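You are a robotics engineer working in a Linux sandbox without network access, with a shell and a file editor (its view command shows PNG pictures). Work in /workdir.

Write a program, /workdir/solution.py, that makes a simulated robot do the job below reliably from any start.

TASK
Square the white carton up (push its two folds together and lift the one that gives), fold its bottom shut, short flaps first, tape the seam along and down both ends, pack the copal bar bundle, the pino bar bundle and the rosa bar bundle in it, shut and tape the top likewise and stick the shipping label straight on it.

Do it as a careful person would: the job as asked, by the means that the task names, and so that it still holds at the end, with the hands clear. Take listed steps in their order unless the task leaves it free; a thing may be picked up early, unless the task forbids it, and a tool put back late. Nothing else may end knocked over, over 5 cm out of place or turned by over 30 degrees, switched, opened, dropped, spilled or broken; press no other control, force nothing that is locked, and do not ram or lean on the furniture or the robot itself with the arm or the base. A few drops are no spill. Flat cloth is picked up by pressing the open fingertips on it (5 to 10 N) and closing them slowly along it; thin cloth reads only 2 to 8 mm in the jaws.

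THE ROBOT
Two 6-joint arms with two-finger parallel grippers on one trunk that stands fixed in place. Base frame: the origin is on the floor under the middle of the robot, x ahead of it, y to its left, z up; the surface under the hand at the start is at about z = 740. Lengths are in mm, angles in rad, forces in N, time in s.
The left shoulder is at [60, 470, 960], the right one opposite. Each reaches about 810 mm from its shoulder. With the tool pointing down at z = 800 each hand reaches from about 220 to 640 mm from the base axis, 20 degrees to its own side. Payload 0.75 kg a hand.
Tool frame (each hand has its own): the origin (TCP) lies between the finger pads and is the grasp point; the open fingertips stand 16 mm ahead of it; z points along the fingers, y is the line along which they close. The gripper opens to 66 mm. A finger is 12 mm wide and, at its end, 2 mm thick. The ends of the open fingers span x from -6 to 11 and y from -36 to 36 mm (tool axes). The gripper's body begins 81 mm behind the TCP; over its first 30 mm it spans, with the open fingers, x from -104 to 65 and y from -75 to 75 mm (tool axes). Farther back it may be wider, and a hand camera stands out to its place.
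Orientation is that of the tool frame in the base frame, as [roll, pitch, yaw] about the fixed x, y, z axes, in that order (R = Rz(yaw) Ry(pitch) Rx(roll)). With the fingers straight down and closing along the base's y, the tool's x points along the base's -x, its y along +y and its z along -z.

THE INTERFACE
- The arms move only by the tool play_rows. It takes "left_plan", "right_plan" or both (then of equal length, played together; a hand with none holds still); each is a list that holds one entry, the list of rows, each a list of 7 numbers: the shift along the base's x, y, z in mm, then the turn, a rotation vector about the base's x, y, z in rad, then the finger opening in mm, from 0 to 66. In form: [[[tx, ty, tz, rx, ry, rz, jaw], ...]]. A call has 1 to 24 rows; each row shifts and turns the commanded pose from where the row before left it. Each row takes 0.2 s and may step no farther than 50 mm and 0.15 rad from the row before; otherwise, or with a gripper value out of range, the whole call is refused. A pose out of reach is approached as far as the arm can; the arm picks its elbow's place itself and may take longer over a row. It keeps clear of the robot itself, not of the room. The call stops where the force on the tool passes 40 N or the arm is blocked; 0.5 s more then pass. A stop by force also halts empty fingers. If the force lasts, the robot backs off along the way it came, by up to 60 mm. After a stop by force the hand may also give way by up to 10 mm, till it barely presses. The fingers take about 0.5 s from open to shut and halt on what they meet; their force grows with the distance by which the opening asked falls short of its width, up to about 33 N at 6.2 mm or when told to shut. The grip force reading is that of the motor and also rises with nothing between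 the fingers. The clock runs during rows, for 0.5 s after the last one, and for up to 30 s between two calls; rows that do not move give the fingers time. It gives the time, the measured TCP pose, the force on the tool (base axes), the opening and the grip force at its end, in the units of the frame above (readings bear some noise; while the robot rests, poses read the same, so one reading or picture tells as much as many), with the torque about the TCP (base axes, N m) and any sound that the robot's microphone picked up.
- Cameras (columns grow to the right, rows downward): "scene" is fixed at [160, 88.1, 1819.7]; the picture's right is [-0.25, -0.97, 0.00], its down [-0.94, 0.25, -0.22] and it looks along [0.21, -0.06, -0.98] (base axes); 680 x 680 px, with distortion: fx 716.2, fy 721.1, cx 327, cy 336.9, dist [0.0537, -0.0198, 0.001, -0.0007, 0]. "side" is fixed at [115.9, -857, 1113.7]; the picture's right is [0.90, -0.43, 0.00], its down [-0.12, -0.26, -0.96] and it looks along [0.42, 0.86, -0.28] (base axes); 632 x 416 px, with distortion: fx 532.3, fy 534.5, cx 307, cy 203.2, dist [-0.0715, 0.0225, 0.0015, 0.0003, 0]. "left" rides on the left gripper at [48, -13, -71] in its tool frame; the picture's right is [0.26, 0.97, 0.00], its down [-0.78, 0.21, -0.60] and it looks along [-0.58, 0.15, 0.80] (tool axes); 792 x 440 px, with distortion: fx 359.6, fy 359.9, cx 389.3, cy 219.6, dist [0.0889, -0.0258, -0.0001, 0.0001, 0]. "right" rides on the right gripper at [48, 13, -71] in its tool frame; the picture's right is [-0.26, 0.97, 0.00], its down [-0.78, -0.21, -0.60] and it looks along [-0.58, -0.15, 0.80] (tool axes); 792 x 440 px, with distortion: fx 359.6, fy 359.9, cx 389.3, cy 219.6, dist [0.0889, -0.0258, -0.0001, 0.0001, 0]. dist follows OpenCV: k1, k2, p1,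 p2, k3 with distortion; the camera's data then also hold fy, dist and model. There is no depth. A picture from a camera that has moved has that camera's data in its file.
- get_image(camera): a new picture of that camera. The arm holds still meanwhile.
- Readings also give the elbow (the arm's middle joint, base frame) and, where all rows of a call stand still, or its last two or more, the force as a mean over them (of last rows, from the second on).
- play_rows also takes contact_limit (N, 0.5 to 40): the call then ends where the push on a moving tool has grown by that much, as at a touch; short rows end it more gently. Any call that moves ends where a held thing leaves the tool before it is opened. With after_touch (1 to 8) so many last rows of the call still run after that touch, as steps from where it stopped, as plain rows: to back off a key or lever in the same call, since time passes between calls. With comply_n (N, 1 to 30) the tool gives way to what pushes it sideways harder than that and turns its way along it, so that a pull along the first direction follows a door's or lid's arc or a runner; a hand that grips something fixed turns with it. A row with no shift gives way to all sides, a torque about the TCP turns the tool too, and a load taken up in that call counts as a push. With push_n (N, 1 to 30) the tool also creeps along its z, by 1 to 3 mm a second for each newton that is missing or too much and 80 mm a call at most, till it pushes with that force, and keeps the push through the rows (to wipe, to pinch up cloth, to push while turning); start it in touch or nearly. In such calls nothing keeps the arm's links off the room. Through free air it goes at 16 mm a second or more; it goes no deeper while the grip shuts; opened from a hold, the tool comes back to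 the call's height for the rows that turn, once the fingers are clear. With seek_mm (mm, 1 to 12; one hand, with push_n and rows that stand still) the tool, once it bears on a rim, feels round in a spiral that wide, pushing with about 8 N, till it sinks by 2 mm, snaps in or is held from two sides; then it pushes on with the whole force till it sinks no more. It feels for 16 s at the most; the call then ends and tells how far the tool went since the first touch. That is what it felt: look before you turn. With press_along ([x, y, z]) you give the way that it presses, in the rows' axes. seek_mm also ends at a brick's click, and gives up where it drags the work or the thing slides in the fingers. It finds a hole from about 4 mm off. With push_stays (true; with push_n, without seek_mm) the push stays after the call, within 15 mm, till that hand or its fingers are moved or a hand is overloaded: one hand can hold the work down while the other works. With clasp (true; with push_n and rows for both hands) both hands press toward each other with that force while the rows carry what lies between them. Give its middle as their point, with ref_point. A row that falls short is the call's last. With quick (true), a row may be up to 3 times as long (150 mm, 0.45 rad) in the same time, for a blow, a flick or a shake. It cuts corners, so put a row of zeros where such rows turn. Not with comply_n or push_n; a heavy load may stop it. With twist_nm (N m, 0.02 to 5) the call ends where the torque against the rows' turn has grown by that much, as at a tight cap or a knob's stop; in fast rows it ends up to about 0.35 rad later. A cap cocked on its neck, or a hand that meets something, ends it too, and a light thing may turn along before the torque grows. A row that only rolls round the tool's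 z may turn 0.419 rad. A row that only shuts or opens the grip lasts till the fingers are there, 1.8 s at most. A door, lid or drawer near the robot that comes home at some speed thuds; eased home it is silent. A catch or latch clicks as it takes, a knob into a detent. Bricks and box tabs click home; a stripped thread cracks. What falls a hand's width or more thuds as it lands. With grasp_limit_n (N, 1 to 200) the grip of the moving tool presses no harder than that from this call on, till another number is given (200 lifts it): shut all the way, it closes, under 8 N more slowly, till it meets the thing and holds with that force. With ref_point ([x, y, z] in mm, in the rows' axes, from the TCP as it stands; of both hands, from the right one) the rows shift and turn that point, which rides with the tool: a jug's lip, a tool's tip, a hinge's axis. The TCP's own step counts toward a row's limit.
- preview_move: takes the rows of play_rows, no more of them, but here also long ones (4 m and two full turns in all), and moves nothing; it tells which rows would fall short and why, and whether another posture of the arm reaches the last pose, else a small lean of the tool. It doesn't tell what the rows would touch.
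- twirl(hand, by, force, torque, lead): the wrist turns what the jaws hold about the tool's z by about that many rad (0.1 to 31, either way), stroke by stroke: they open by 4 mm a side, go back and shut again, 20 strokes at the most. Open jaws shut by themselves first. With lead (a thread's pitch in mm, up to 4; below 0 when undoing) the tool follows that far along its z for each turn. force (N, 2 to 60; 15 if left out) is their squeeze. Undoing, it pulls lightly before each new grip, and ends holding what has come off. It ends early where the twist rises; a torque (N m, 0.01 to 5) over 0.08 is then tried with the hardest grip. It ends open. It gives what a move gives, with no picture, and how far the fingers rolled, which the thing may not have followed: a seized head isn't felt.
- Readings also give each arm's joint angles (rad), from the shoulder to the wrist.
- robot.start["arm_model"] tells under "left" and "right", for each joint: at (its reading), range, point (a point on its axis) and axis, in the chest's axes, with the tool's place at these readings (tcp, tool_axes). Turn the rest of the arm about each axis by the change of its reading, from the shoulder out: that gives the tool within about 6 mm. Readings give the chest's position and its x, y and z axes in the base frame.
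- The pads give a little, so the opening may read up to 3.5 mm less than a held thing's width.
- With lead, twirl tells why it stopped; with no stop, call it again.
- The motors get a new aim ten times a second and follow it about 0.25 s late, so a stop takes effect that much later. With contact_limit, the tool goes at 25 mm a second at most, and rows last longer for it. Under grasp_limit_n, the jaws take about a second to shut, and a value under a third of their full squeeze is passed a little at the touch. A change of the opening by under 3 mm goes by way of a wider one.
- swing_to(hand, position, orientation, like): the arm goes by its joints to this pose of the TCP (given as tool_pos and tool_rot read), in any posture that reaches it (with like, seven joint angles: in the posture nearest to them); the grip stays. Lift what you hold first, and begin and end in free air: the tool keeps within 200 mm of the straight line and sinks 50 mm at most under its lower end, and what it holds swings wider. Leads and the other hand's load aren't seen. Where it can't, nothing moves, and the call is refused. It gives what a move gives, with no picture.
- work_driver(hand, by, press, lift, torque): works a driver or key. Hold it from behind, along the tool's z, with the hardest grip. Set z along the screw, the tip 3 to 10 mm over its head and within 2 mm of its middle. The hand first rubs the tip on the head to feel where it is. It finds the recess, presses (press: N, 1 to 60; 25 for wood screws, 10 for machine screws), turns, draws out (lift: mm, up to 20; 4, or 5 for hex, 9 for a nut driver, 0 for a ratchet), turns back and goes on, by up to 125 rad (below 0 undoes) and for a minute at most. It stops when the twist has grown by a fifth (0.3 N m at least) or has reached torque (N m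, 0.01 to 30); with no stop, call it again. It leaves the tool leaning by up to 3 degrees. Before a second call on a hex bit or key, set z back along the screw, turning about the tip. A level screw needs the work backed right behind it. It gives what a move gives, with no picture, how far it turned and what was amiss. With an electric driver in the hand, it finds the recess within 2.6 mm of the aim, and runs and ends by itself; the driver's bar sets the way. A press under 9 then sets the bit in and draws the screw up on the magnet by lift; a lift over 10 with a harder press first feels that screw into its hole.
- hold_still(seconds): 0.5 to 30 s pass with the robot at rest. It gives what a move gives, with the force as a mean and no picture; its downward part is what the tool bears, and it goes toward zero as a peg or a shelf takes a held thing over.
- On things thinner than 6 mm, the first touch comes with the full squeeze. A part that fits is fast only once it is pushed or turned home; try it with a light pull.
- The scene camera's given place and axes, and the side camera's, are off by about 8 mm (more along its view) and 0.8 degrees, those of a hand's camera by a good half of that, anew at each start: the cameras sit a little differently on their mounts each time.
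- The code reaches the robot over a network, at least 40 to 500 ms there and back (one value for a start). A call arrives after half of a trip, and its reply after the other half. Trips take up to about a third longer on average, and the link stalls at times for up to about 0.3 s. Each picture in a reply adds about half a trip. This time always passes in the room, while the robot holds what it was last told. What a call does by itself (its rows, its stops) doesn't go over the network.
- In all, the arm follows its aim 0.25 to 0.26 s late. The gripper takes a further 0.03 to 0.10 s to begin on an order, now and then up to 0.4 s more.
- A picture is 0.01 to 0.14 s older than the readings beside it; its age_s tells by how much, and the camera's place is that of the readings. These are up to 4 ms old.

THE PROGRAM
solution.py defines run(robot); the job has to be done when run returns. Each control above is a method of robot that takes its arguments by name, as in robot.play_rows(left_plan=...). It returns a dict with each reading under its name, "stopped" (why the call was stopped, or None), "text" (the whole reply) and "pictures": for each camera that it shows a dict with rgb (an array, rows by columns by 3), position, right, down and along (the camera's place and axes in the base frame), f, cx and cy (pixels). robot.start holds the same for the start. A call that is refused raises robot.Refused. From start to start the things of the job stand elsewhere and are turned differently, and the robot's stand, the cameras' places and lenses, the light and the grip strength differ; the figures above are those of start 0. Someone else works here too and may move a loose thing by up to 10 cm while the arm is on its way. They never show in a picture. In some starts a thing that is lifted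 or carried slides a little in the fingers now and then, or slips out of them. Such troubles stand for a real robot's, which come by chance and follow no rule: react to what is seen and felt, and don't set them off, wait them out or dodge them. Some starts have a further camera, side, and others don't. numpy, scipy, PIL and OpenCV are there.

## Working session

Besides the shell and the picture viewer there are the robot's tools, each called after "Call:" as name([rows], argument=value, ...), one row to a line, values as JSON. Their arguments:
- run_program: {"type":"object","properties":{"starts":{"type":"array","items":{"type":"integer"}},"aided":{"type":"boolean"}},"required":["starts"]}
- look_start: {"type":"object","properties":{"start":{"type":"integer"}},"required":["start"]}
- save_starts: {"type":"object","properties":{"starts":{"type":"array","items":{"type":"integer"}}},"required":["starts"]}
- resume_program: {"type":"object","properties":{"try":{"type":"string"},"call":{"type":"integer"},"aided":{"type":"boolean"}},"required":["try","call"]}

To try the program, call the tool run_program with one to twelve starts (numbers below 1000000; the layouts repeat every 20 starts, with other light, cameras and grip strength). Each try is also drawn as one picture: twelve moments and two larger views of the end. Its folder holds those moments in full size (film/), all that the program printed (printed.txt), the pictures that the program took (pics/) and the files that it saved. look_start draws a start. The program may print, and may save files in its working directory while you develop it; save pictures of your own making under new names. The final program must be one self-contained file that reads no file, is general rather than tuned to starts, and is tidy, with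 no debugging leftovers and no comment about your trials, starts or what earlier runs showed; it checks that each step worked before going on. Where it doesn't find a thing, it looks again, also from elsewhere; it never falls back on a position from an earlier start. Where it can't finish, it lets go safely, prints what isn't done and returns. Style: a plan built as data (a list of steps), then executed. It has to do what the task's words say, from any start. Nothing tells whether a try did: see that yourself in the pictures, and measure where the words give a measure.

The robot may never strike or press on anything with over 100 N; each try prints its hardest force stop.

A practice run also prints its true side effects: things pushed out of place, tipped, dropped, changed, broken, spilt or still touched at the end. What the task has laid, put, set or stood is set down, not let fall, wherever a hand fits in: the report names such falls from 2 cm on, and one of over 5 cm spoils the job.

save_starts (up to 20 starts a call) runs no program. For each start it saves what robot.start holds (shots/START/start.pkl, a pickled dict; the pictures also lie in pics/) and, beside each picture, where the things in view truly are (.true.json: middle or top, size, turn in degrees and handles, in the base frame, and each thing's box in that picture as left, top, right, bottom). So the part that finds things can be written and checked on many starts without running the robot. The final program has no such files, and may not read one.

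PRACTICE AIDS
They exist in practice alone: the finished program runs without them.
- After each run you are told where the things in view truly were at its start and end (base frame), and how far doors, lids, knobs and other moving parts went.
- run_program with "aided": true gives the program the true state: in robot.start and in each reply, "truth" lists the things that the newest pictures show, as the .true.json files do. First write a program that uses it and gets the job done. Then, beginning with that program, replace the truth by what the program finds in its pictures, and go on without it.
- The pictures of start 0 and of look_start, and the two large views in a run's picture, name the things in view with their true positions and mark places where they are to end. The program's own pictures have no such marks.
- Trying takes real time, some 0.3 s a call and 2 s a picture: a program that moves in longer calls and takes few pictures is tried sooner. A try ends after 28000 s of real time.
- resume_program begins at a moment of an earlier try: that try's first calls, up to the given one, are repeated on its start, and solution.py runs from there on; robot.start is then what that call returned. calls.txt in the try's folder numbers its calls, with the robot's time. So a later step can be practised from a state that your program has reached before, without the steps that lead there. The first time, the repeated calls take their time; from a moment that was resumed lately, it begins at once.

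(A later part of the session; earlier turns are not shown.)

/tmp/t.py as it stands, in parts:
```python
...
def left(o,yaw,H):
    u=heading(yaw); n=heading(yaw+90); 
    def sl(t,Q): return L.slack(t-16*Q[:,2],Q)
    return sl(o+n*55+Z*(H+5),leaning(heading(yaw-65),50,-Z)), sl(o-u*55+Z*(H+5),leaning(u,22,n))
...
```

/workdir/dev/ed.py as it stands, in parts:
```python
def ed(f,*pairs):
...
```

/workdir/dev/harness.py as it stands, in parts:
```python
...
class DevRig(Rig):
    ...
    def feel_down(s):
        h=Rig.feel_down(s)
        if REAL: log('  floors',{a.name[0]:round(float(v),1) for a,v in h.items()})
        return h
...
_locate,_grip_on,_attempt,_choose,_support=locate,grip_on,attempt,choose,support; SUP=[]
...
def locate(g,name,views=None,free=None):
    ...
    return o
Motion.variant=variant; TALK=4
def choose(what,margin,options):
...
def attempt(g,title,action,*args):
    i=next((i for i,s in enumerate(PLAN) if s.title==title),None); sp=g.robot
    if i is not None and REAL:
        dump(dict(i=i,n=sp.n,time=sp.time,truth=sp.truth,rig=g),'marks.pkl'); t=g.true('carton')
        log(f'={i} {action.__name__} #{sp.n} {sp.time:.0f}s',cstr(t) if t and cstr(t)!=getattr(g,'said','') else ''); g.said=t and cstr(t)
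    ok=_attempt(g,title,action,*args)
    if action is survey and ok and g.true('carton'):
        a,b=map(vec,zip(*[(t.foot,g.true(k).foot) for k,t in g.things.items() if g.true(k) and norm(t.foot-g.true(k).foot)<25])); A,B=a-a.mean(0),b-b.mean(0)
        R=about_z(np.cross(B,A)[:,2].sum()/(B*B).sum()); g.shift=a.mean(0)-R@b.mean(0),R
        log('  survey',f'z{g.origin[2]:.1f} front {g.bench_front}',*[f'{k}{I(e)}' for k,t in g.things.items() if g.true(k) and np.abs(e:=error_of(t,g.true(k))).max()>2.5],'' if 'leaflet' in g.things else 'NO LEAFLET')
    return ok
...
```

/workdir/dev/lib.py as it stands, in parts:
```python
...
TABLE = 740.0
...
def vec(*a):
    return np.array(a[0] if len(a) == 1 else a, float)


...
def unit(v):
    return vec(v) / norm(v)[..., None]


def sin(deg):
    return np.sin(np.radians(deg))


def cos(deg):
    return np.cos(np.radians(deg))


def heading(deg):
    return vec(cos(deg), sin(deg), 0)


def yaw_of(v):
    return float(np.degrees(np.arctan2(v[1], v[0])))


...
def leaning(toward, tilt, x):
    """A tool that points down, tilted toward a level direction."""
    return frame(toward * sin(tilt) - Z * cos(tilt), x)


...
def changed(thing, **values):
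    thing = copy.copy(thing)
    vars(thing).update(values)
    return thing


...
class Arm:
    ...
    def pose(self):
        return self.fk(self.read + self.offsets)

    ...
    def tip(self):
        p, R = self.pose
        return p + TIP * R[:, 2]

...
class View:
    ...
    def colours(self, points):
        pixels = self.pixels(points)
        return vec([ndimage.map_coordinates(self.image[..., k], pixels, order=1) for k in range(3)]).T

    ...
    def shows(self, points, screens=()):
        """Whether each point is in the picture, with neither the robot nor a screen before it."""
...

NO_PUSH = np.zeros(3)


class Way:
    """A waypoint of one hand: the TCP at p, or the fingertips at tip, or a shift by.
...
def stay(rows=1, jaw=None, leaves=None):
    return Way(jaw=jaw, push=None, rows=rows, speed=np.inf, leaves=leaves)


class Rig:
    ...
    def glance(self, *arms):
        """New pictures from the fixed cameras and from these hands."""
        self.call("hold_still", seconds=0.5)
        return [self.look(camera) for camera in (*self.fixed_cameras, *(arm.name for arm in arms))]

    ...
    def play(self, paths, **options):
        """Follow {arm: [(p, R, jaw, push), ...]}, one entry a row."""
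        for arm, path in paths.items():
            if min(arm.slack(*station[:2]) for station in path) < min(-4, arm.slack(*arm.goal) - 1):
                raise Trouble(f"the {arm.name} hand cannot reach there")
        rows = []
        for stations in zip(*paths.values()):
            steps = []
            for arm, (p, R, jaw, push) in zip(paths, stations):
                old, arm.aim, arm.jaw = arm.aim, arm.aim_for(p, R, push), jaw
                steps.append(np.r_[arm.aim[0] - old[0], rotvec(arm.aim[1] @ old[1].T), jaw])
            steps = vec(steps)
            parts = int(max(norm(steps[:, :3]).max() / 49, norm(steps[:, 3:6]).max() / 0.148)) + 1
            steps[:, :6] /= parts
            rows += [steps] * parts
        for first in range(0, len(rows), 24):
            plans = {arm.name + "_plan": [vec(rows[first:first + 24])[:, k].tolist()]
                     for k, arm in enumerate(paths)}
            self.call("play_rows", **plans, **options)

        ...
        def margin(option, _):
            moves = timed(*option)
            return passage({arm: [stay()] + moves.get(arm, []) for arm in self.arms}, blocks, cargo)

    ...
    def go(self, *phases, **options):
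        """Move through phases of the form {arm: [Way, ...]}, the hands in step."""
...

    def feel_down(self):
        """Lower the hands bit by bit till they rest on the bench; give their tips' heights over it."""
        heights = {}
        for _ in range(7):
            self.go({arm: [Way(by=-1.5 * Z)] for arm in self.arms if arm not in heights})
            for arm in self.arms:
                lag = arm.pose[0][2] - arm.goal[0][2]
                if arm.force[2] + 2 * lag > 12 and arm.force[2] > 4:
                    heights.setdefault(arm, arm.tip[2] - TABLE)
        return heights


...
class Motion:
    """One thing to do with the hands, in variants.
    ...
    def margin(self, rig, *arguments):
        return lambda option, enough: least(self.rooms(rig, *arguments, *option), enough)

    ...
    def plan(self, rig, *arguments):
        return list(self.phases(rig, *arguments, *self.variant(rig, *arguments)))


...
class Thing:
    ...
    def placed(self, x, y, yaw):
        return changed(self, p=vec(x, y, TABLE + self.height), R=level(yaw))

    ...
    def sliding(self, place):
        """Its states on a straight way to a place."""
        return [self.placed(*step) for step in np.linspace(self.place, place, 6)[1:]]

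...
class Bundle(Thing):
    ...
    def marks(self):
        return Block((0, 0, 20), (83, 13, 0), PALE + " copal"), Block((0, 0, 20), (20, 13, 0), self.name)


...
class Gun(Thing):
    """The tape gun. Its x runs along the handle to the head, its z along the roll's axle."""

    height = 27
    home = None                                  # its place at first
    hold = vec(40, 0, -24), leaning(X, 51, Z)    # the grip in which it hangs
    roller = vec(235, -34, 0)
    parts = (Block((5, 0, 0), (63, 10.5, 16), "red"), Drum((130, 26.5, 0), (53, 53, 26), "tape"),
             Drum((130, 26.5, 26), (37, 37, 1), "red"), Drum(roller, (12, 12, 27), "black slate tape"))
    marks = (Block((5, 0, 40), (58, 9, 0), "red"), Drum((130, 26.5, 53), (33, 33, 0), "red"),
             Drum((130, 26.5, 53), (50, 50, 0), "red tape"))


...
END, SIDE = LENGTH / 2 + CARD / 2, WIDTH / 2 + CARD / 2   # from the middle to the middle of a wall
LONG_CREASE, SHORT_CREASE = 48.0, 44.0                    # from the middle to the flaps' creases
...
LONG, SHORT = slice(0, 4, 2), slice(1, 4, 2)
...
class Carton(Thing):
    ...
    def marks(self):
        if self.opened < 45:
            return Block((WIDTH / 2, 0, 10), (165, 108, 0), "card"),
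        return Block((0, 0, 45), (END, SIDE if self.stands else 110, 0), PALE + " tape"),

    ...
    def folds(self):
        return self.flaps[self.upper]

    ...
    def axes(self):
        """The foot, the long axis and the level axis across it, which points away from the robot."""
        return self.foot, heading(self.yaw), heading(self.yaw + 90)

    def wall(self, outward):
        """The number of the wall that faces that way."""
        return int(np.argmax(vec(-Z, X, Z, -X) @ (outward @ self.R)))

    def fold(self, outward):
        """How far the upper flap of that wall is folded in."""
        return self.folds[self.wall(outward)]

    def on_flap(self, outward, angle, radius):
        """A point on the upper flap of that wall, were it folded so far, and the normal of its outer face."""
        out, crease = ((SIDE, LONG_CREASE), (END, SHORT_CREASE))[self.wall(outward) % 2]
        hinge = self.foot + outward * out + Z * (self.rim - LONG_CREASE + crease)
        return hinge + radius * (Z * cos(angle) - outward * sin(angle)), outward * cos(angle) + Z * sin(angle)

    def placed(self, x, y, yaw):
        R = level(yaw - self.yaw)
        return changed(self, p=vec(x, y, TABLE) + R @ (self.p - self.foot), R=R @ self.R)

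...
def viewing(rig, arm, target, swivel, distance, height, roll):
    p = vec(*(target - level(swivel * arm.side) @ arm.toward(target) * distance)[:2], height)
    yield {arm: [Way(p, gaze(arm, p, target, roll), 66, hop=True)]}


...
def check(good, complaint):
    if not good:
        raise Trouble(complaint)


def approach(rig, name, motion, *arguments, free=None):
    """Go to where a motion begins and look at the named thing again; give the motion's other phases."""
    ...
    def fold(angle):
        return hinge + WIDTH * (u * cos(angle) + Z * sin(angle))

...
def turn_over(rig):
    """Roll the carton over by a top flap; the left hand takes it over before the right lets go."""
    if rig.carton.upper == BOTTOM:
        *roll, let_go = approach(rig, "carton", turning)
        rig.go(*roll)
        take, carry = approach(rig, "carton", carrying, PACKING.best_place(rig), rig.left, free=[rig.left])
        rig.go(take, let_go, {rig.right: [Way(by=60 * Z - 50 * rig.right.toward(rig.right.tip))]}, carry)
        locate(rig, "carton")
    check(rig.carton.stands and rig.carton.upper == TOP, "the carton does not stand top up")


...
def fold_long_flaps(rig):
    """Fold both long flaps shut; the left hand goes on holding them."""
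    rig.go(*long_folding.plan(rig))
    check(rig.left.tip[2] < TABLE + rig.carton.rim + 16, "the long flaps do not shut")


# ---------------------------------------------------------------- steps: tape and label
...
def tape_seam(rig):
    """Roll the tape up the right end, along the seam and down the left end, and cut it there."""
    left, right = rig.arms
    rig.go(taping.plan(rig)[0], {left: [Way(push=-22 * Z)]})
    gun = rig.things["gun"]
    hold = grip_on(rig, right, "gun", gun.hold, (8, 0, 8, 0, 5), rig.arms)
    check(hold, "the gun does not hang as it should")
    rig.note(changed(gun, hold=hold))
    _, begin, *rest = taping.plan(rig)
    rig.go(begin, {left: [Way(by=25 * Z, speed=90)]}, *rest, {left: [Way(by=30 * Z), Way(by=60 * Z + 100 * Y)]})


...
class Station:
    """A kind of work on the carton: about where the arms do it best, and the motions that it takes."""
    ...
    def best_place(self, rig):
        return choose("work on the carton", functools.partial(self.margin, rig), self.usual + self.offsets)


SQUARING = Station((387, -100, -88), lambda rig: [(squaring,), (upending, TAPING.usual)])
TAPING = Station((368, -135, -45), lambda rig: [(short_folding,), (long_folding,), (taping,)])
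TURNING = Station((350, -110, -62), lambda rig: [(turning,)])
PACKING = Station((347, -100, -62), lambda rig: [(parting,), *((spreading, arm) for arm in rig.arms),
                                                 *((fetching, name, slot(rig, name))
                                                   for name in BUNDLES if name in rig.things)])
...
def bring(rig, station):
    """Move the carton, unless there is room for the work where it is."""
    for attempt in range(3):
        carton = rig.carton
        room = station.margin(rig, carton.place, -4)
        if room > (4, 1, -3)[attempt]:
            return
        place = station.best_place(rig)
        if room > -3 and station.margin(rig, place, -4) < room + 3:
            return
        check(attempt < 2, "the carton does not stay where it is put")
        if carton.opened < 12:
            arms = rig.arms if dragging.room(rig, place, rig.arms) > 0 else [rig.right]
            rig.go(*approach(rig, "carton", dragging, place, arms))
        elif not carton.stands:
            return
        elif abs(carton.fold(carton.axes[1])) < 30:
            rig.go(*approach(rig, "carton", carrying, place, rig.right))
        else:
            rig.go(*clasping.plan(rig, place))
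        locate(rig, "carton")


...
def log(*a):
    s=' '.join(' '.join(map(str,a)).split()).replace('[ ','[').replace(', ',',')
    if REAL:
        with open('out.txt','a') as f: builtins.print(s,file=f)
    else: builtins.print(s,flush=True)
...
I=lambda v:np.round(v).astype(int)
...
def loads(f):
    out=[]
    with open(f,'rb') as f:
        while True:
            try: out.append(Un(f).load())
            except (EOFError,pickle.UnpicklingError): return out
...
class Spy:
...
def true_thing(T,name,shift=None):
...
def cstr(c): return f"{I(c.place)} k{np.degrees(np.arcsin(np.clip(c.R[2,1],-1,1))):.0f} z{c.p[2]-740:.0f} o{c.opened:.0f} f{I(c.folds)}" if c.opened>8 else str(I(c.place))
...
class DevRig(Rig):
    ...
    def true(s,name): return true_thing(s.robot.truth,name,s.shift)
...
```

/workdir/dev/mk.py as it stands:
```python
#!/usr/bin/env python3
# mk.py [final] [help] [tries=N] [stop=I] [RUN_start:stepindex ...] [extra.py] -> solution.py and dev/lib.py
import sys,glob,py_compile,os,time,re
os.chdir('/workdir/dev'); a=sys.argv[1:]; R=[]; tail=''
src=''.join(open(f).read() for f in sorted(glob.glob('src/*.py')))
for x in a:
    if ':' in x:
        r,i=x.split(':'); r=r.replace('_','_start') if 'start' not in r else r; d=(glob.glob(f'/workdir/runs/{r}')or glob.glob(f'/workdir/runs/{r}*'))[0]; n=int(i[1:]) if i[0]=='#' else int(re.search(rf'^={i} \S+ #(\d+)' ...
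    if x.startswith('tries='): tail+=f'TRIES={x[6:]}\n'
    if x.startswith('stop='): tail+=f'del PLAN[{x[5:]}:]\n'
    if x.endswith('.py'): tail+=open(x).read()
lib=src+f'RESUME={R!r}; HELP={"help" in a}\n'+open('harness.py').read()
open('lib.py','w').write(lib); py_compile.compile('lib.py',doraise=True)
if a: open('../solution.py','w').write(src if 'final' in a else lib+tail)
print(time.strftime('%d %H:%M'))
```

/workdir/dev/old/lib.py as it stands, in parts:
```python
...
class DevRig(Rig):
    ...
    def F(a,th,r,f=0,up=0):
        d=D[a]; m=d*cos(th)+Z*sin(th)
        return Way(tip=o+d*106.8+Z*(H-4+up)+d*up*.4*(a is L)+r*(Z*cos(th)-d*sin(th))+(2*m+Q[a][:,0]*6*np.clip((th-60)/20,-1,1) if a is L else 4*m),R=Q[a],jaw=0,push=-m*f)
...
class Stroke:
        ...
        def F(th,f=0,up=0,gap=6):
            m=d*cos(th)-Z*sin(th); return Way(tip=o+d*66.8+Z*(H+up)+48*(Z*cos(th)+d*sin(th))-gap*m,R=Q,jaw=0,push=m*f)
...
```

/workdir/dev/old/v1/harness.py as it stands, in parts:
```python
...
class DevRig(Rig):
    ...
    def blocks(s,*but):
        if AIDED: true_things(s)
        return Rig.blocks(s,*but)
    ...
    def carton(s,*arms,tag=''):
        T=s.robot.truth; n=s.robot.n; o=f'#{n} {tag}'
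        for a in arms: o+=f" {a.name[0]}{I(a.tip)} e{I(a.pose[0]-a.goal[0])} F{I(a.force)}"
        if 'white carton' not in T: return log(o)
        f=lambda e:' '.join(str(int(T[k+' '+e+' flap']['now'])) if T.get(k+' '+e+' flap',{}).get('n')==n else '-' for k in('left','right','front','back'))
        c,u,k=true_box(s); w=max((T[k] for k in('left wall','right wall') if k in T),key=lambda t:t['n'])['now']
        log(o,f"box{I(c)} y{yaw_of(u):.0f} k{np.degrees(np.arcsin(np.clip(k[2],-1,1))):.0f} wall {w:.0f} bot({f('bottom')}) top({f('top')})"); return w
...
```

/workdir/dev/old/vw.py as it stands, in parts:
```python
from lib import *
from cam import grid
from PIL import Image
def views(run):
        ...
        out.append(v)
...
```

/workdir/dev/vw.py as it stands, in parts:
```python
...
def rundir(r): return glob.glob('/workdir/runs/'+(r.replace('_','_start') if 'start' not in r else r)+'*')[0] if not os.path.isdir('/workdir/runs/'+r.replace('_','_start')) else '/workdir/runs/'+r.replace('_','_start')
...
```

```bash
cd /workdir/dev; cat > cl.py <<'E'
# cl.py RUN_start n0 n1 : hands in the box frame (u,n,z) per call
from vw import *
def show(r,n0,n1):
    d=rundir(r); g=loads(d+'/marks.pkl')[-1]['rig']
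    for e in loads(d+'/log.pkl'):
        if n0<=e['n']<=n1:
            g.robot=Spy.__new__(Spy); g.robot.truth=e['truth']; c=g.true('carton') or g.carton; foot,u,n=c.axes; F=vec(u,n,Z); rows=[len(v[0]) for k,v in e['args'].items() if 'plan' in k]
            log(e['n'],e['control'][:4],rows,cstr(c),*[f"| {a.name[0]} {I(F@(a.tip-foot))} lag{I(F@(a.goal[0]-a.pose[0]))} F{I(F@a.force)} w{a.width:.0f}"+(f' q{np.round(a.read,2).tolist()}' if 'q' in os.environ else '') for a in e['arms'] if a.name[0] in os.environ.get('A','lr')],e['heard'],e['text'][:0])
a=sys.argv[1:]
for r,n0,n1 in zip(a[::3],a[1::3],a[2::3]): show(r,int(n0),int(n1))
E
q=1 python3 cl.py 060_40 85 89;  python3 cl.py 060_40 107 116; cat src/50_start.py | head -24
```

```text
85 play [1] [372 -96 -89] | l [-114 -10 -1] lag[-1 -4 -3] F[1 -1 1] w0 q[0.87,0.74,1.68,0.91,0.45,-0.0] | r [243 -14 1] lag[1 -1 -1] F[5 -10 14] w0 q[0.15,0.42,2.29,0.85,0.58,-0.68]
86 play [1] [372 -96 -89] | l [-114 -10 -1] lag[-1 -4 -4] F[-5 -2 7] w0 q[0.87,0.74,1.68,0.92,0.45,-0.01] | r [243 -14 1] lag[1 -1 -1] F[5 -10 12] w0 q[0.15,0.42,2.29,0.85,0.58,-0.69]
87 play [24,24] [374 -73 -89] | l [-88 -17 -1] lag[4 0 0] F[-15 -2 10] w0 q[0.88,0.74,1.67,0.89,0.46,0.04] | r [243 -12 81] lag[-99 -4 51] F[20 -1 1] w0 q[0.23,0.17,2.27,0.62,0.72,-0.32]
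88 play [12,12] [385 -51 -86] | l [-75 -18 0] lag[0 0 0] F[-3 -2 5] w0 q[0.86,0.73,1.67,0.86,0.47,0.06] | r [243 -13 128] lag[0 0 0] F[0 2 1] w0 q[0.3,0.1,2.15,0.5,0.79,-0.02]
89 play [8] [387 -95 -86] | l [-130 -12 70] lag[-5 -3 -15] F[3 2 -2] w10 q[0.83,0.55,1.73,0.74,0.54,0.18] | r [199 -15 127] lag[0 1 1] F[-1 1 1] w0 q[0.3,0.1,2.15,0.5,0.79,-0.02]
107 play [6,6] [387 -95 -86] | l [-115 -13 5] lag[0 -2 -1] F[-2 -2 2] w0 | r [244 -15 8] lag[0 0 -5] F[0 -4 6] w0
108 play [1,1] [387 -95 -86] | l [-116 -13 4] lag[0 -2 -1] F[-3 -2 1] w0 | r [244 -14 5] lag[0 0 -4] F[0 -4 7] w0
109 play [1] [387 -95 -86] | l [-115 -13 4] lag[0 -2 -3] F[-1 -1 1] w0 | r [245 -15 3] lag[0 0 -2] F[0 -4 3] w0
110 play [1] [387 -95 -86] | l [-115 -13 1] lag[0 -2 -2] F[-2 -2 1] w0 | r [245 -14 3] lag[0 0 -2] F[0 -3 2] w0
111 play [1] [387 -95 -86] | l [-115 -13 0] lag[0 -2 -2] F[-4 -3 4] w0 | r [245 -14 2] lag[0 -1 -1] F[0 -3 1] w0
112 play [1] [387 -95 -86] | l [-115 -13 -1] lag[-1 -2 -3] F[-5 -4 7] w0 | r [245 -14 2] lag[0 -1 -1] F[0 -3 1] w0
113 play [24,24] [385 -92 -86] k-0 z72 o30 f[0 0 0 0] | l [-103 -15 1] lag[-1 2 -2] F[-5 2 1] w0 | r [218 -12 78] lag[-95 -1 57] F[5 0 -1] w0
114 play [13,13] [385 -95 -87] k0 z69 o83 f[0 0 0 0] | l [-108 -15 0] lag[1 1 -1] F[1 0 -1] w0 | r [121 -12 133] lag[0 1 2] F[4 -3 6] w0
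115 play [8] [364 -25 -86] k0 z69 o31 f[0 0 0 0] | l [-157 2 167] lag[-1 2 -3] F[3 2 -1] w0 | r [191 0 130] lag[1 2 5] F[1 -2 1] w0
116 play [24] [364 -25 -86] k-0 z69 o31 f[1 0 0 0] | l [-158 2 168] lag[1 2 -3] F[2 2 -1] w0 | r [90 1 90] lag[80 1 65] F[2 -3 1] w0
# ---------------------------------------------------------------- steps: getting ready

BUNDLES = "copal", "pino", "rosa"
BENCH_MIDDLE = vec(560, -110, 780)
LOOKOUTS = ((460, 160, 1080, 30), (260, 320, 1000, -10), (260, 140, 1100, -170),
            (340, 240, 1020, -100), (450, 300, 950, -120), (280, 480, 960, -40))


def check(good, complaint):
    if not good:
        raise Trouble(complaint)


def approach(rig, name, motion, *arguments, free=None):
    """Go to where a motion begins and look at the named thing again; give the motion's other phases."""
    for _ in range(4):
        before, variant = rig.things[name], motion.variant(rig, *arguments)
        first = next(motion.phases(rig, *arguments, *variant))
        rig.go(first)
        locate(rig, name, rig.glance(*first), free)
        if norm(rig.things[name].points(1000) - before.points(1000)).max() < 18:
            first, *rest = motion.phases(rig, *arguments, *variant)
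            rig.go({arm: [changed(route[-1], hop=False)] for arm, route in first.items()})
            return rest
```

```bash
cd /workdir/dev; cat > t3.py <<'E'
from vw import *
for s in range(40,48):
    L=loads(rundir(f'060_{s}')+'/log.pkl'); g=loads(rundir(f'060_{s}')+'/marks.pkl')[-1]['rig']
    idx=[i for i,e in enumerate(L) if e['control']=='play_rows' and all(a.tip[2]<752 for a in e['arms'])]
    idx=[i for i in idx if i<idx[0]+9]
    for k in 0,1: log(s,'lr'[k],*[f"{a.goal[0][2]+16*a.goal[1][2,2]-740:.1f}>{a.tip[2]-740:.1f}/{a.force[2]:.0f}" for i in idx for a in [L[i]['arms'][k]] if a.name+'_plan' in L[i]['args']])
    o=''
    for e in L[idx[-1]+1:idx[-1]+4]:
        c=true_thing(e['truth'],'carton',g.shift); foot,u,n=c.axes; F=vec(u,Z); R=e['arms'][1]; o+=f" | o{c.opened:.0f} r{I(F@(R.tip-foot)-(105+130*cos(c.opened),3.6+130*sin(c.opened)))} F{I(F@R.force)}"
    log(o)
E
python3 t3.py
```

```text
40 l 4.0>6.4/2 2.5>5.1/1 1.0>2.4/2 -0.5>0.1/2 -2.0>0.2/1 -3.5>-0.6/1 -5.0>-0.6/7
40 r 2.9>3.0/1 1.4>1.4/6 -0.1>1.3/11
| o2 r[8 73] F[20 1] | o2 r[8 120] F[0 1] | o2 r[-36 119] F[-1 1]
41 l 4.0>6.1/1 2.5>4.6/2 1.0>3.6/2 -0.5>1.7/1 -2.0>1.5/2 -3.5>1.5/4
41 r 4.8>6.1/1 3.3>4.6/2 1.8>3.1/2 0.3>1.4/3 -1.2>0.9/21
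| o33 r[-1 0] F[9 1] | o83 r[0 0] F[13 14] | o84 r[0 0] F[5 10]
42 l 4.0>6.0/3 2.5>4.8/2 1.0>4.5/1 -0.5>2.8/3 -2.0>1.5/3 -3.5>-0.4/2 -5.0>-0.4/4 -6.5>-0.5/5
42 r 3.2>4.5/2 1.7>2.5/2 0.2>1.7/1 -1.3>-0.1/2 -2.8>-0.6/2 -4.3>-1.6/6 -5.8>-1.7/12
| o33 r[-1 -3] F[5 -1] | o84 r[0 -2] F[5 10] | o84 r[-1 -2] F[3 7]
43 l 4.0>7.3/2 2.5>5.9/2 1.0>4.6/2 -0.5>3.0/2 -2.0>1.3/2 -3.5>0.6/4 -5.0>0.6/6
43 r 3.3>4.1/1 1.8>1.9/2 0.3>1.2/2 -1.2>-0.3/2 -2.7>-0.4/8
| o33 r[0 -2] F[7 0] | o84 r[0 -1] F[8 11] | o84 r[0 -1] F[4 9]
44 l 4.0>6.4/1 2.5>5.7/1 1.0>5.7/1 -0.5>3.1/1 -2.0>2.5/3 -3.5>1.2/4 -5.0>1.2/5
44 r 3.9>4.9/2 2.4>3.4/2 0.9>2.3/2 -0.6>0.9/2 -2.1>0.8/10
| o33 r[-2 0] F[6 -1] | o83 r[-1 0] F[6 10] | o84 r[-1 0] F[4 9]
45 l 4.0>6.4/1 2.5>5.6/2 1.0>2.8/1 -0.5>1.2/2 -2.0>1.1/4 -3.5>1.3/7
45 r 5.2>5.4/1 3.7>4.9/2 2.2>3.8/1 0.7>1.6/2 -0.8>1.2/7 -2.3>1.2/10
| o30 r[0 0] F[8 -2] | o83 r[1 1] F[10 12] | o84 r[1 1] F[4 10]
46 l 4.0>6.6/0 2.5>5.2/2 1.0>3.3/3 -0.5>1.8/2 -2.0>0.3/2 -3.5>-1.3/2 -5.0>-2.6/2 -6.5>-2.6/4
46 r 4.0>4.4/3 2.5>3.0/1 1.0>1.4/2 -0.5>0.2/2 -2.0>-0.2/5 -3.5>-0.3/14
| o34 r[3 -2] F[6 -1] | o83 r[5 -1] F[6 9] | o83 r[4 -1] F[4 7]
47 l 4.0>6.7/2 2.5>7.0/1 1.0>4.1/2 -0.5>3.6/1 -2.0>1.6/2 -3.5>0.6/1 -5.0>0.0/2 -6.5>0.0/4
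47 r 3.3>4.8/4 1.8>3.3/5 0.3>0.5/3 -1.2>-0.3/2 -2.7>-0.7/6 -4.2>-1.0/11
| o32 r[-2 -2] F[6 -1] | o84 r[-2 -2] F[4 11] | o84 r[-2 -1] F[3 7]
```

```bash
cd /workdir/dev; cat ed.py; cat > p1.py <<'E'
from ed import ed
ed('30','''    def feel_down(self):...        return heights
''','''    def feel_down(self):
        """Lower the hands bit by bit till they rest on the bench; give their tips' heights over it."""
        free = {arm: arm.force[2] for arm in self.arms}
        for _ in range(7):
            self.go({arm: [Way(by=-1.5 * Z)] for arm in free})
            free = {arm: min(force, arm.force[2]) for arm, force in free.items() if arm.force[2] < force + 4.5}
        return {arm: np.clip(arm.tip[2] - TABLE, -4, 3) for arm in self.arms}
''','''NO_PUSH = np.zeros(3)
''','''NO_PUSH = np.zeros(3)
CALL_ROWS = 24
''','range(0, len(rows), 24)','range(0, len(rows), CALL_ROWS)','first + 24]','first + CALL_ROWS]')
ed('40','''        out, crease = ((SIDE...outward * cos(angle) + Z * sin(angle)
''','''        wall = self.blocks()[self.wall(outward)]
        hinge = vec(*wall.p[:2], TABLE + self.rim - LONG_CREASE + wall.half[1])
        outward = heading(yaw_of(-wall.R[:, 2]))
        return hinge + radius * (Z * cos(angle) - outward * sin(angle)), outward * cos(angle) + Z * sin(angle)
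''')
ed('60','''@Motion("carry the carton by a flap"...50 * Z, speed=100)]}
''','''def by_flap(start, path, turned, shift, tilt, sense):
    """One hand's routes over an upper flap, onto it, and with it along a path; turned tells which flap."""
    def at(carton, up=0, **way):
        point, normal = carton.on_flap(heading(carton.yaw + turned), bent, 46)
        along = unit(np.cross(Z, normal))
        return Way(tip=point + along * shift + Z * up, R=leaning(along, tilt, along * sense), **way)

    bent = np.clip(start.fold(heading(start.yaw + turned)), -15, 15)
    return ([at(start, 70, jaw=44, hop=True)], [at(start, speed=80), stay(), stay(3, jaw=0)],
            [*(at(carton, 7, speed=100, leaves=carton) for carton in (start, *path)),
             at(path[-1], rows=2), stay(3, jaw=30), at(path[-1], 50, speed=100)])


@Motion("carry the carton by a long flap", (0, 20, -20, 35, -35), (1, -1))
def taking_over(rig, place, tilt, sense):
    for route in by_flap(rig.carton, rig.carton.sliding(place), -90, -60, tilt, sense):
        yield {rig.left: route}


@Motion("carry the carton by its short flaps", (20, 0, 35), (0, 20, -20), (1, -1), (1, -1))
def carrying(rig, place, left_tilt, right_tilt, left_sense, right_sense):
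    start, skew = rig.carton, np.clip(rig.carton.opened - 90, -22, 22)
    path = changed(start, opened=90).sliding(place)
    path += [changed(start, opened=90 - skew).placed(*place)] * int(abs(skew)) + path[-1:]
    for routes in zip(by_flap(start, path, 180, 0, left_tilt, left_sense),
                      by_flap(start, path, 0, 0, right_tilt, right_sense)):
        yield dict(zip(rig.arms, routes))
''','''OPENING = ((10, 24...(134, 0, 11)
''','''OPENING = ((5, 24, -2, 24, 5, 25), (10, 31, -2, 31, 5, 14), (20, 15, -2, 15, 5, 40), (32, 10, -2, 10, 5, 40),
           (45, 9, 0, 9, 4, 50), (60, 8, 2, 8, 4, 50), (72, 7, 8, 6, 4, 50), (85, 6, 20, 2, 4, 50))
OVERFOLD = (98, 3, 18), (110, 1, 15), (122, 0, 12), (134, 0, 11)
''','''approach(rig, "carton", carrying, PACKING.best_place(rig), rig.left, free=[rig.left])''','''approach(rig, "carton", taking_over, PACKING.best_place(rig), free=[rig.left])''')
ed('70','''        if room > (4, 1, -3)[attempt]:
            return
        place = station.best_place(rig)
        if room > -3 and station.margin(rig, place, -4) < room + 3:
''','''        square = not carton.stands or abs(carton.opened - 90) < (4, 5, 7)[attempt]
        if square and room > (4, 1, -3)[attempt]:
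            return
        place = station.best_place(rig)
        if square and room > -3 and station.margin(rig, place, -4) < room + 3:
''','''carrying, place, rig.right))''','''carrying, place))''','''elif abs(carton.fold(carton.axes[1])) < 30:''','''elif np.abs(carton.folds[SHORT]).max() < 35:''',
'''Move the carton, unless there is room for the work where it is.''','''Move the carton, unless it is square and there is room for the work where it is.''','TAPING = Station((368, -135, -45)','TAPING = Station((368, -150, -42)')
ed('65','''    check(rig.left.tip[2] < TABLE + rig.carton.rim + 16, "the long flaps do not shut")
''','''    check(rig.left.tip[2] < TABLE + rig.carton.rim + 16, "the long flaps do not shut")
    locate(rig, "carton", free=[rig.right])
''','''STROKE = (((-134...5, 0, 0, 100)))
''','''STROKE = (((-136, -32, -52, 0, 0, 100), (-116, -32, -52, 6, 0, 30), (-116, 6, -52, 6, 2, 25),
           (-111, 16, -42, 5, 2, 30), (-104, 17, -32, 4, 1, 30), (-98, 15, -24, 3, 0, 30),
           (-95, 11, -20, 2, -6, 30), (-50, 11, -12, 3, -6, 40)),
          ((20, 11, -12, 2, -6, 50), (90, 11, 25, 2, -6, 50), (110, 11, 35, 2, -5, 25), (128, 8, 55, 0, 0, 30),
           (131, -11, 68, 0, 0, 30), (117, -11, 68, -6, 0, 25), (117, -35, 68, -6, -2, 25)),
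          ((115, -42, 40, -5, 0, 40), (116, -42, 24, -4, 0, 40)),
          ((160, -30, 10, 0, 0, 80), (180, 55, 5, 0, 0, 100)))
''','(8, 0, 8, 0, 5)','(8, 3, 8, 0, 5, 1)')
ed('40','hold = vec(40, 0, -24), leaning(X, 51, Z)','hold = vec(46, 0, -17), leaning(X, 49, Z)')
s=open('harness.py').read()
s=s.replace("    ok=_attempt(g,title,action,*args)\n","    global CALL_ROWS; CALL_ROWS=SPLIT.get(i,24)\n    ok=_attempt(g,title,action,*args)\n").replace("Motion.variant=variant; TALK=4","Motion.variant=variant; TALK=4; SPLIT={}")
open('harness.py','w').write(s)
s=open('mk.py').read()
s=s.replace("    if x.endswith('.py')","    if x.startswith('split='): tail+='SPLIT[%s]=%s\\n'%tuple(x[6:].split(','))\n    if x.endswith('.py')")
open('mk.py','w').write(s)
E
python3 p1.py; ./mk.py; export OMP_NUM_THREADS=1; time UPTO=15 python3 dry.py 20 21 22 23 24 25 | cut -c1-400
```

```text
def ed(f,*pairs):
    f=f if '/' in f or f.endswith('.py') else __import__('glob').glob(f'/workdir/dev/src/{f}*')[0]; s=open(f).read()
    for a,b in zip(pairs[::2],pairs[1::2]):
        if '...' in a and a not in s:
            x,y=a.split('...',1) if a.count('...')==1 else a.split('…'); i=s.index(x); j=s.index(y,i+len(x)); s=s[:i]+b+s[j+len(y):]
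        else:
            assert s.count(a)==1,(s.count(a),a); s=s.replace(a,b)
    open(f,'w').write(s)
23 03:39
*20 sim109 cpu2 4:lay [480 245 0] m10 0s | 5:work [369 -100 -88] m10 1s | 7:work [368 -150 -42] m16 0s | 8:work [368 -150 -42] m16 0s | 8:plan carry the carton by its short flaps (35,0,1,1) m-9 l.reach[0] | 8 TROUBLE the left hand cannot reach there
*21 sim94 cpu4 4:lay [480 260 25] m16 0s | 7:work [350 -150 -42] m16 1s | 8:work [350 -150 -42] m16 1s | 8:plan carry the carton by its short flaps (35,0,1,1) m-12 l.reach[0] | 8:travel [None,1,0] m-5 l.reach[23] ['bring','approach'] | 8 TROUBLE the left hand cannot reach there
*23 sim141 cpu3 3:lay [500 275 0] m14 0s | 4:lay [480 350 0] m14 0s | 5:work [387 -136 -88] m11 1s | 7:work [368 -150 -42] m12 0s | 8:work [368 -150 -42] m12 0s | 8:plan carry the carton by its short flaps (35,0,1,1) m-21 l.reach[0] | 8:travel [None,1,0] m-2 l.reach[21] ['bring','approach'] | 8 TROUBLE the left hand cannot reach there
*24 sim276 cpu3 3:lay [400 260 25] m11 0s | 4:lay [300 365 25] m14 0s | 7:work [368 -150 -42] m10 0s | 8:work [368 -150 -42] m10 0s | 8:plan carry the carton by its short flaps (35,0,1,1) m3 l.reach[0]
*25 sim314 cpu2 3:lay [600 170 25] m19 0s | 4:lay [400 275 0] m12 0s | 5:work [387 -100 -88] m17 0s | 7:work [368 -150 -42] m16 0s | 8:work [368 -150 -42] m16 0s | 8:plan carry the carton by its short flaps (35,0,1,1) m4 l.reach[0]
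*22 sim129 cpu26 4:lay [300 335 0] m6 22s | 5:work [387 -160 -88] m10 2s | 7:work [368 -150 -42] m16 0s | 8:work [368 -150 -42] m16 0s | 8:plan carry the carton by its short flaps (35,0,1,1) m-20 l.reach[0] | 8:travel [None,1,0] m-2 l.reach[21] ['bring','approach'] | 8 TROUBLE the left hand cannot reach there
real	0m27.583s
user	0m38.985s
sys	0m0.085s
```

```bash
cd /workdir/dev; cat > p1.py <<'E'
from ed import ed
ed('60','(20, 0, 35), (0, 20, -20), (1, -1), (1, -1))','(35, 45, 20), (0, 20, 35, -20), (1, -1), (1, -1))','180, 0, left_tilt','180, -20, left_tilt','path, 0, 0, right_tilt','path, 0, -20, right_tilt')
ed('65','''def check_tape(rig):...has gaps")
''','''def shows_tape(views, carton, point, normal):
    """Whether the carton's face is much less blue at a point than to its sides, in most views of it."""
    points, votes = point + np.outer((0, 42, -42), carton.axes[2]), 0
    for view in views:
        if view.shows(points).all() and unit(view.p - point) @ normal > 0.25:
            red, _, blue = view.colours(points).T
            blueness = blue / red
            votes += np.sign(0.75 * blueness[1:].max() - blueness[0]) * (unit(view.p - point) @ normal) ** 2
    return votes > 0


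def check_tape(rig):
    foot, u, _ = rig.carton.axes
    rig.go({arm: viewing.plan(rig, arm, foot + Z * rig.carton.rim - u * arm.side * 70, swivel)[0][arm]
            for arm, swivel in zip(rig.arms, (15, -60))})
    views = locate(rig, "carton", rig.glance(*rig.arms))
    carton, (foot, u, _) = rig.carton, rig.carton.axes
    lid = foot + Z * (carton.rim + 2)
    spots = [(lid + u * along, Z) for along in range(-100, 101, 20)]
    spots += [(lid + out * (END + 2) - Z * down, out) for out in (u, -u) for down in (20, 38)]
    check(all(shows_tape(views, carton, *spot) for spot in spots), "the tape has gaps")
''')
E
python3 p1.py; ./mk.py; export OMP_NUM_THREADS=1; time UPTO=15 python3 dry.py | sed 's/[0-9]:lay [^|]*|//g' | cut -c1-300
```

```text
23 03:40multiprocessing.pool.RemoteTraceback: 
"""
Traceback (most recent call last):
  File "/workdir/dev/dry.py", line 32, in h
    def h(s): f(s,int(os.environ.get('UPTO',99)))
              ~^^^^^^^^^^^^^^^^^^^^^^^^^^^^^^^^^^
  File "/workdir/dev/dry.py", line 27, in f
    try: st.action(g,*st.arguments)
         ~~~~~~~~~^^^^^^^^^^^^^^^^^
  File "/workdir/dev/lib.py", line 1821, in check_tape
    check(all(shows_tape(views, carton, *spot) for spot in spots), "the tape has gaps")
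          ~~~^^^^^^^^^^^^^^^^^^^^^^^^^^^^^^^^^^^^^^^^^^^^^^^^^^^^
  File "/workdir/dev/lib.py", line 1821, in <genexpr>
    check(all(shows_tape(views, carton, *spot) for spot in spots), "the tape has gaps")
              ~~~~~~~~~~^^^^^^^^^^^^^^^^^^^^^^
  File "/workdir/dev/lib.py", line 1804, in shows_tape
    for view in views:
                ^^^^^
TypeError: 'NoneType' object is not iterable
"""

The above exception was the direct cause of the following exception:

Traceback (most recent call last):
  File "/workdir/dev/dry.py", line 33, in <module>
    Pool(2).map(h,[int(a) for a in sys.argv[1:]] or range(20,40),1)
    ~~~~~~~~~~~^^^^^^^^^^^^^^^^^^^^^^^^^^^^^^^^^^^^^^^^^^^^^^^^^^^^
TypeError: 'NoneType' object is not iterable

real	0m49.678s
user	1m32.855s
sys	0m0.166s
```

```bash
cd /workdir/dev && wc -l src/* && cat dry.py && cat mk.py
```

```text
  114 src/00_head.py
   63 src/05_shapes.py
   97 src/10_arm.py
  159 src/20_cam.py
  207 src/30_rig.py
  203 src/35_room.py
  240 src/40_things.py
  181 src/45_sight.py
   73 src/50_start.py
  102 src/55_bundles.py
  166 src/60_carton.py
  257 src/65_flaps.py
  143 src/70_plan.py
 2005 total
# dry.py [layouts]: kinematic dry run of the whole plan
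import lib; from lib import *
import sys
class Fake:
    class Refused(Exception): pass
    def __init__(s,g): s.g=g; s.start={}; s.t=0
    def out(s,t):
        s.t+=t; r=dict(time=s.t,stopped=None)
        for a in s.g.arms:
            p,R=a.fk(a.ik(*a.goal)-a.offsets); fs=[f.name for f in traceback.extract_stack()]; w=33 if 'move_bundle' in fs else 21 if a.side<0 and ('take_gun' in fs or a.carried[0]) else 0
            r.update({a.name+'_tool_pos':p-s.g.origin,a.name+'_tool_rot':Rotation.from_matrix(R).as_euler('xyz'),a.name+'_gripper_width':max(a.jaw,w),a.name+'_wrist_force':[0,0,0],'heard':'snap'})
        return r
    def play_rows(s,**k): return s.out(len((k.get('left_plan') or k['right_plan'])[0])*.2+.8)
    def swing_to(s,**k): return s.out(3)
    def hold_still(s,seconds): return s.out(seconds+.3)
DevRig.look=lambda s,c:None; DevRig.true=lambda *a:None
def _loc(g,name,views=None,free=None):
    if not views: overview(g,g.things[name].p,0,free)
lib.locate=_loc; lib.grip_on=lambda g,a,n,grip,*r:grip; lib.evidence=lambda v,p,*a:np.ones(p.shape[:-1])
def rig_of(s):
    g=loads(f'/workdir/dev/surveys/{s}.pkl')[0]; g.robot=Spy(Fake(g)); return g
def f(s,upto=99):
    g=rig_of(s); O=[]; t0=time.time()
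    for i,st in enumerate(PLAN[:upto]):
        if i<2: continue
        lib.log=lambda *a:O.append(f'{i}:'+' '.join(map(str,a)).strip().replace('choose ',''))
        try: st.action(g,*st.arguments)
        except Trouble as e: O.append(f'{i} TROUBLE {e}'); break
    log(f'*{s} sim{g.robot.time:.0f} cpu{time.time()-t0:.0f}',' | '.join(O)); return g
if __name__=='__main__':
    from multiprocessing import Pool
    def h(s): f(s,int(os.environ.get('UPTO',99)))
    Pool(2).map(h,[int(a) for a in sys.argv[1:]] or range(20,40),1)
#!/usr/bin/env python3
# mk.py [final] [help] [tries=N] [stop=I] [RUN_start:stepindex ...] [extra.py] -> solution.py and dev/lib.py
import sys,glob,py_compile,os,time,re
os.chdir('/workdir/dev'); a=sys.argv[1:]; R=[]; tail=''
src=''.join(open(f).read() for f in sorted(glob.glob('src/*.py')))
for x in a:
    if ':' in x:
        r,i=x.split(':'); r=r.replace('_','_start') if 'start' not in r else r; d=(glob.glob(f'/workdir/runs/{r}')or glob.glob(f'/workdir/runs/{r}*'))[0]; n=int(i[1:]) if i[0]=='#' else int(re.search(rf'^={i} \S+ #(\d+)',open(d+'/out.txt').read(),re.M)[1]); assert re.search(rf'^=\d+ \S+ #{n} ',open(d+'/out.txt').read(),re.M),'no such mark'; R.append((os.path.basename(d),n)); print('resume',*R[-1])
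    if x.startswith('tries='): tail+=f'TRIES={x[6:]}\n'
    if x.startswith('stop='): tail+=f'del PLAN[{x[5:]}:]\n'
    if x.startswith('split='): tail+='SPLIT[%s]=%s\n'%tuple(x[6:].split(','))
    if x.endswith('.py'): tail+=open(x).read()
lib=src+f'RESUME={R!r}; HELP={"help" in a}\n'+open('harness.py').read()
open('lib.py','w').write(lib); py_compile.compile('lib.py',doraise=True)
if a: open('../solution.py','w').write(src if 'final' in a else lib+tail)
print(time.strftime('%d %H:%M'))
```

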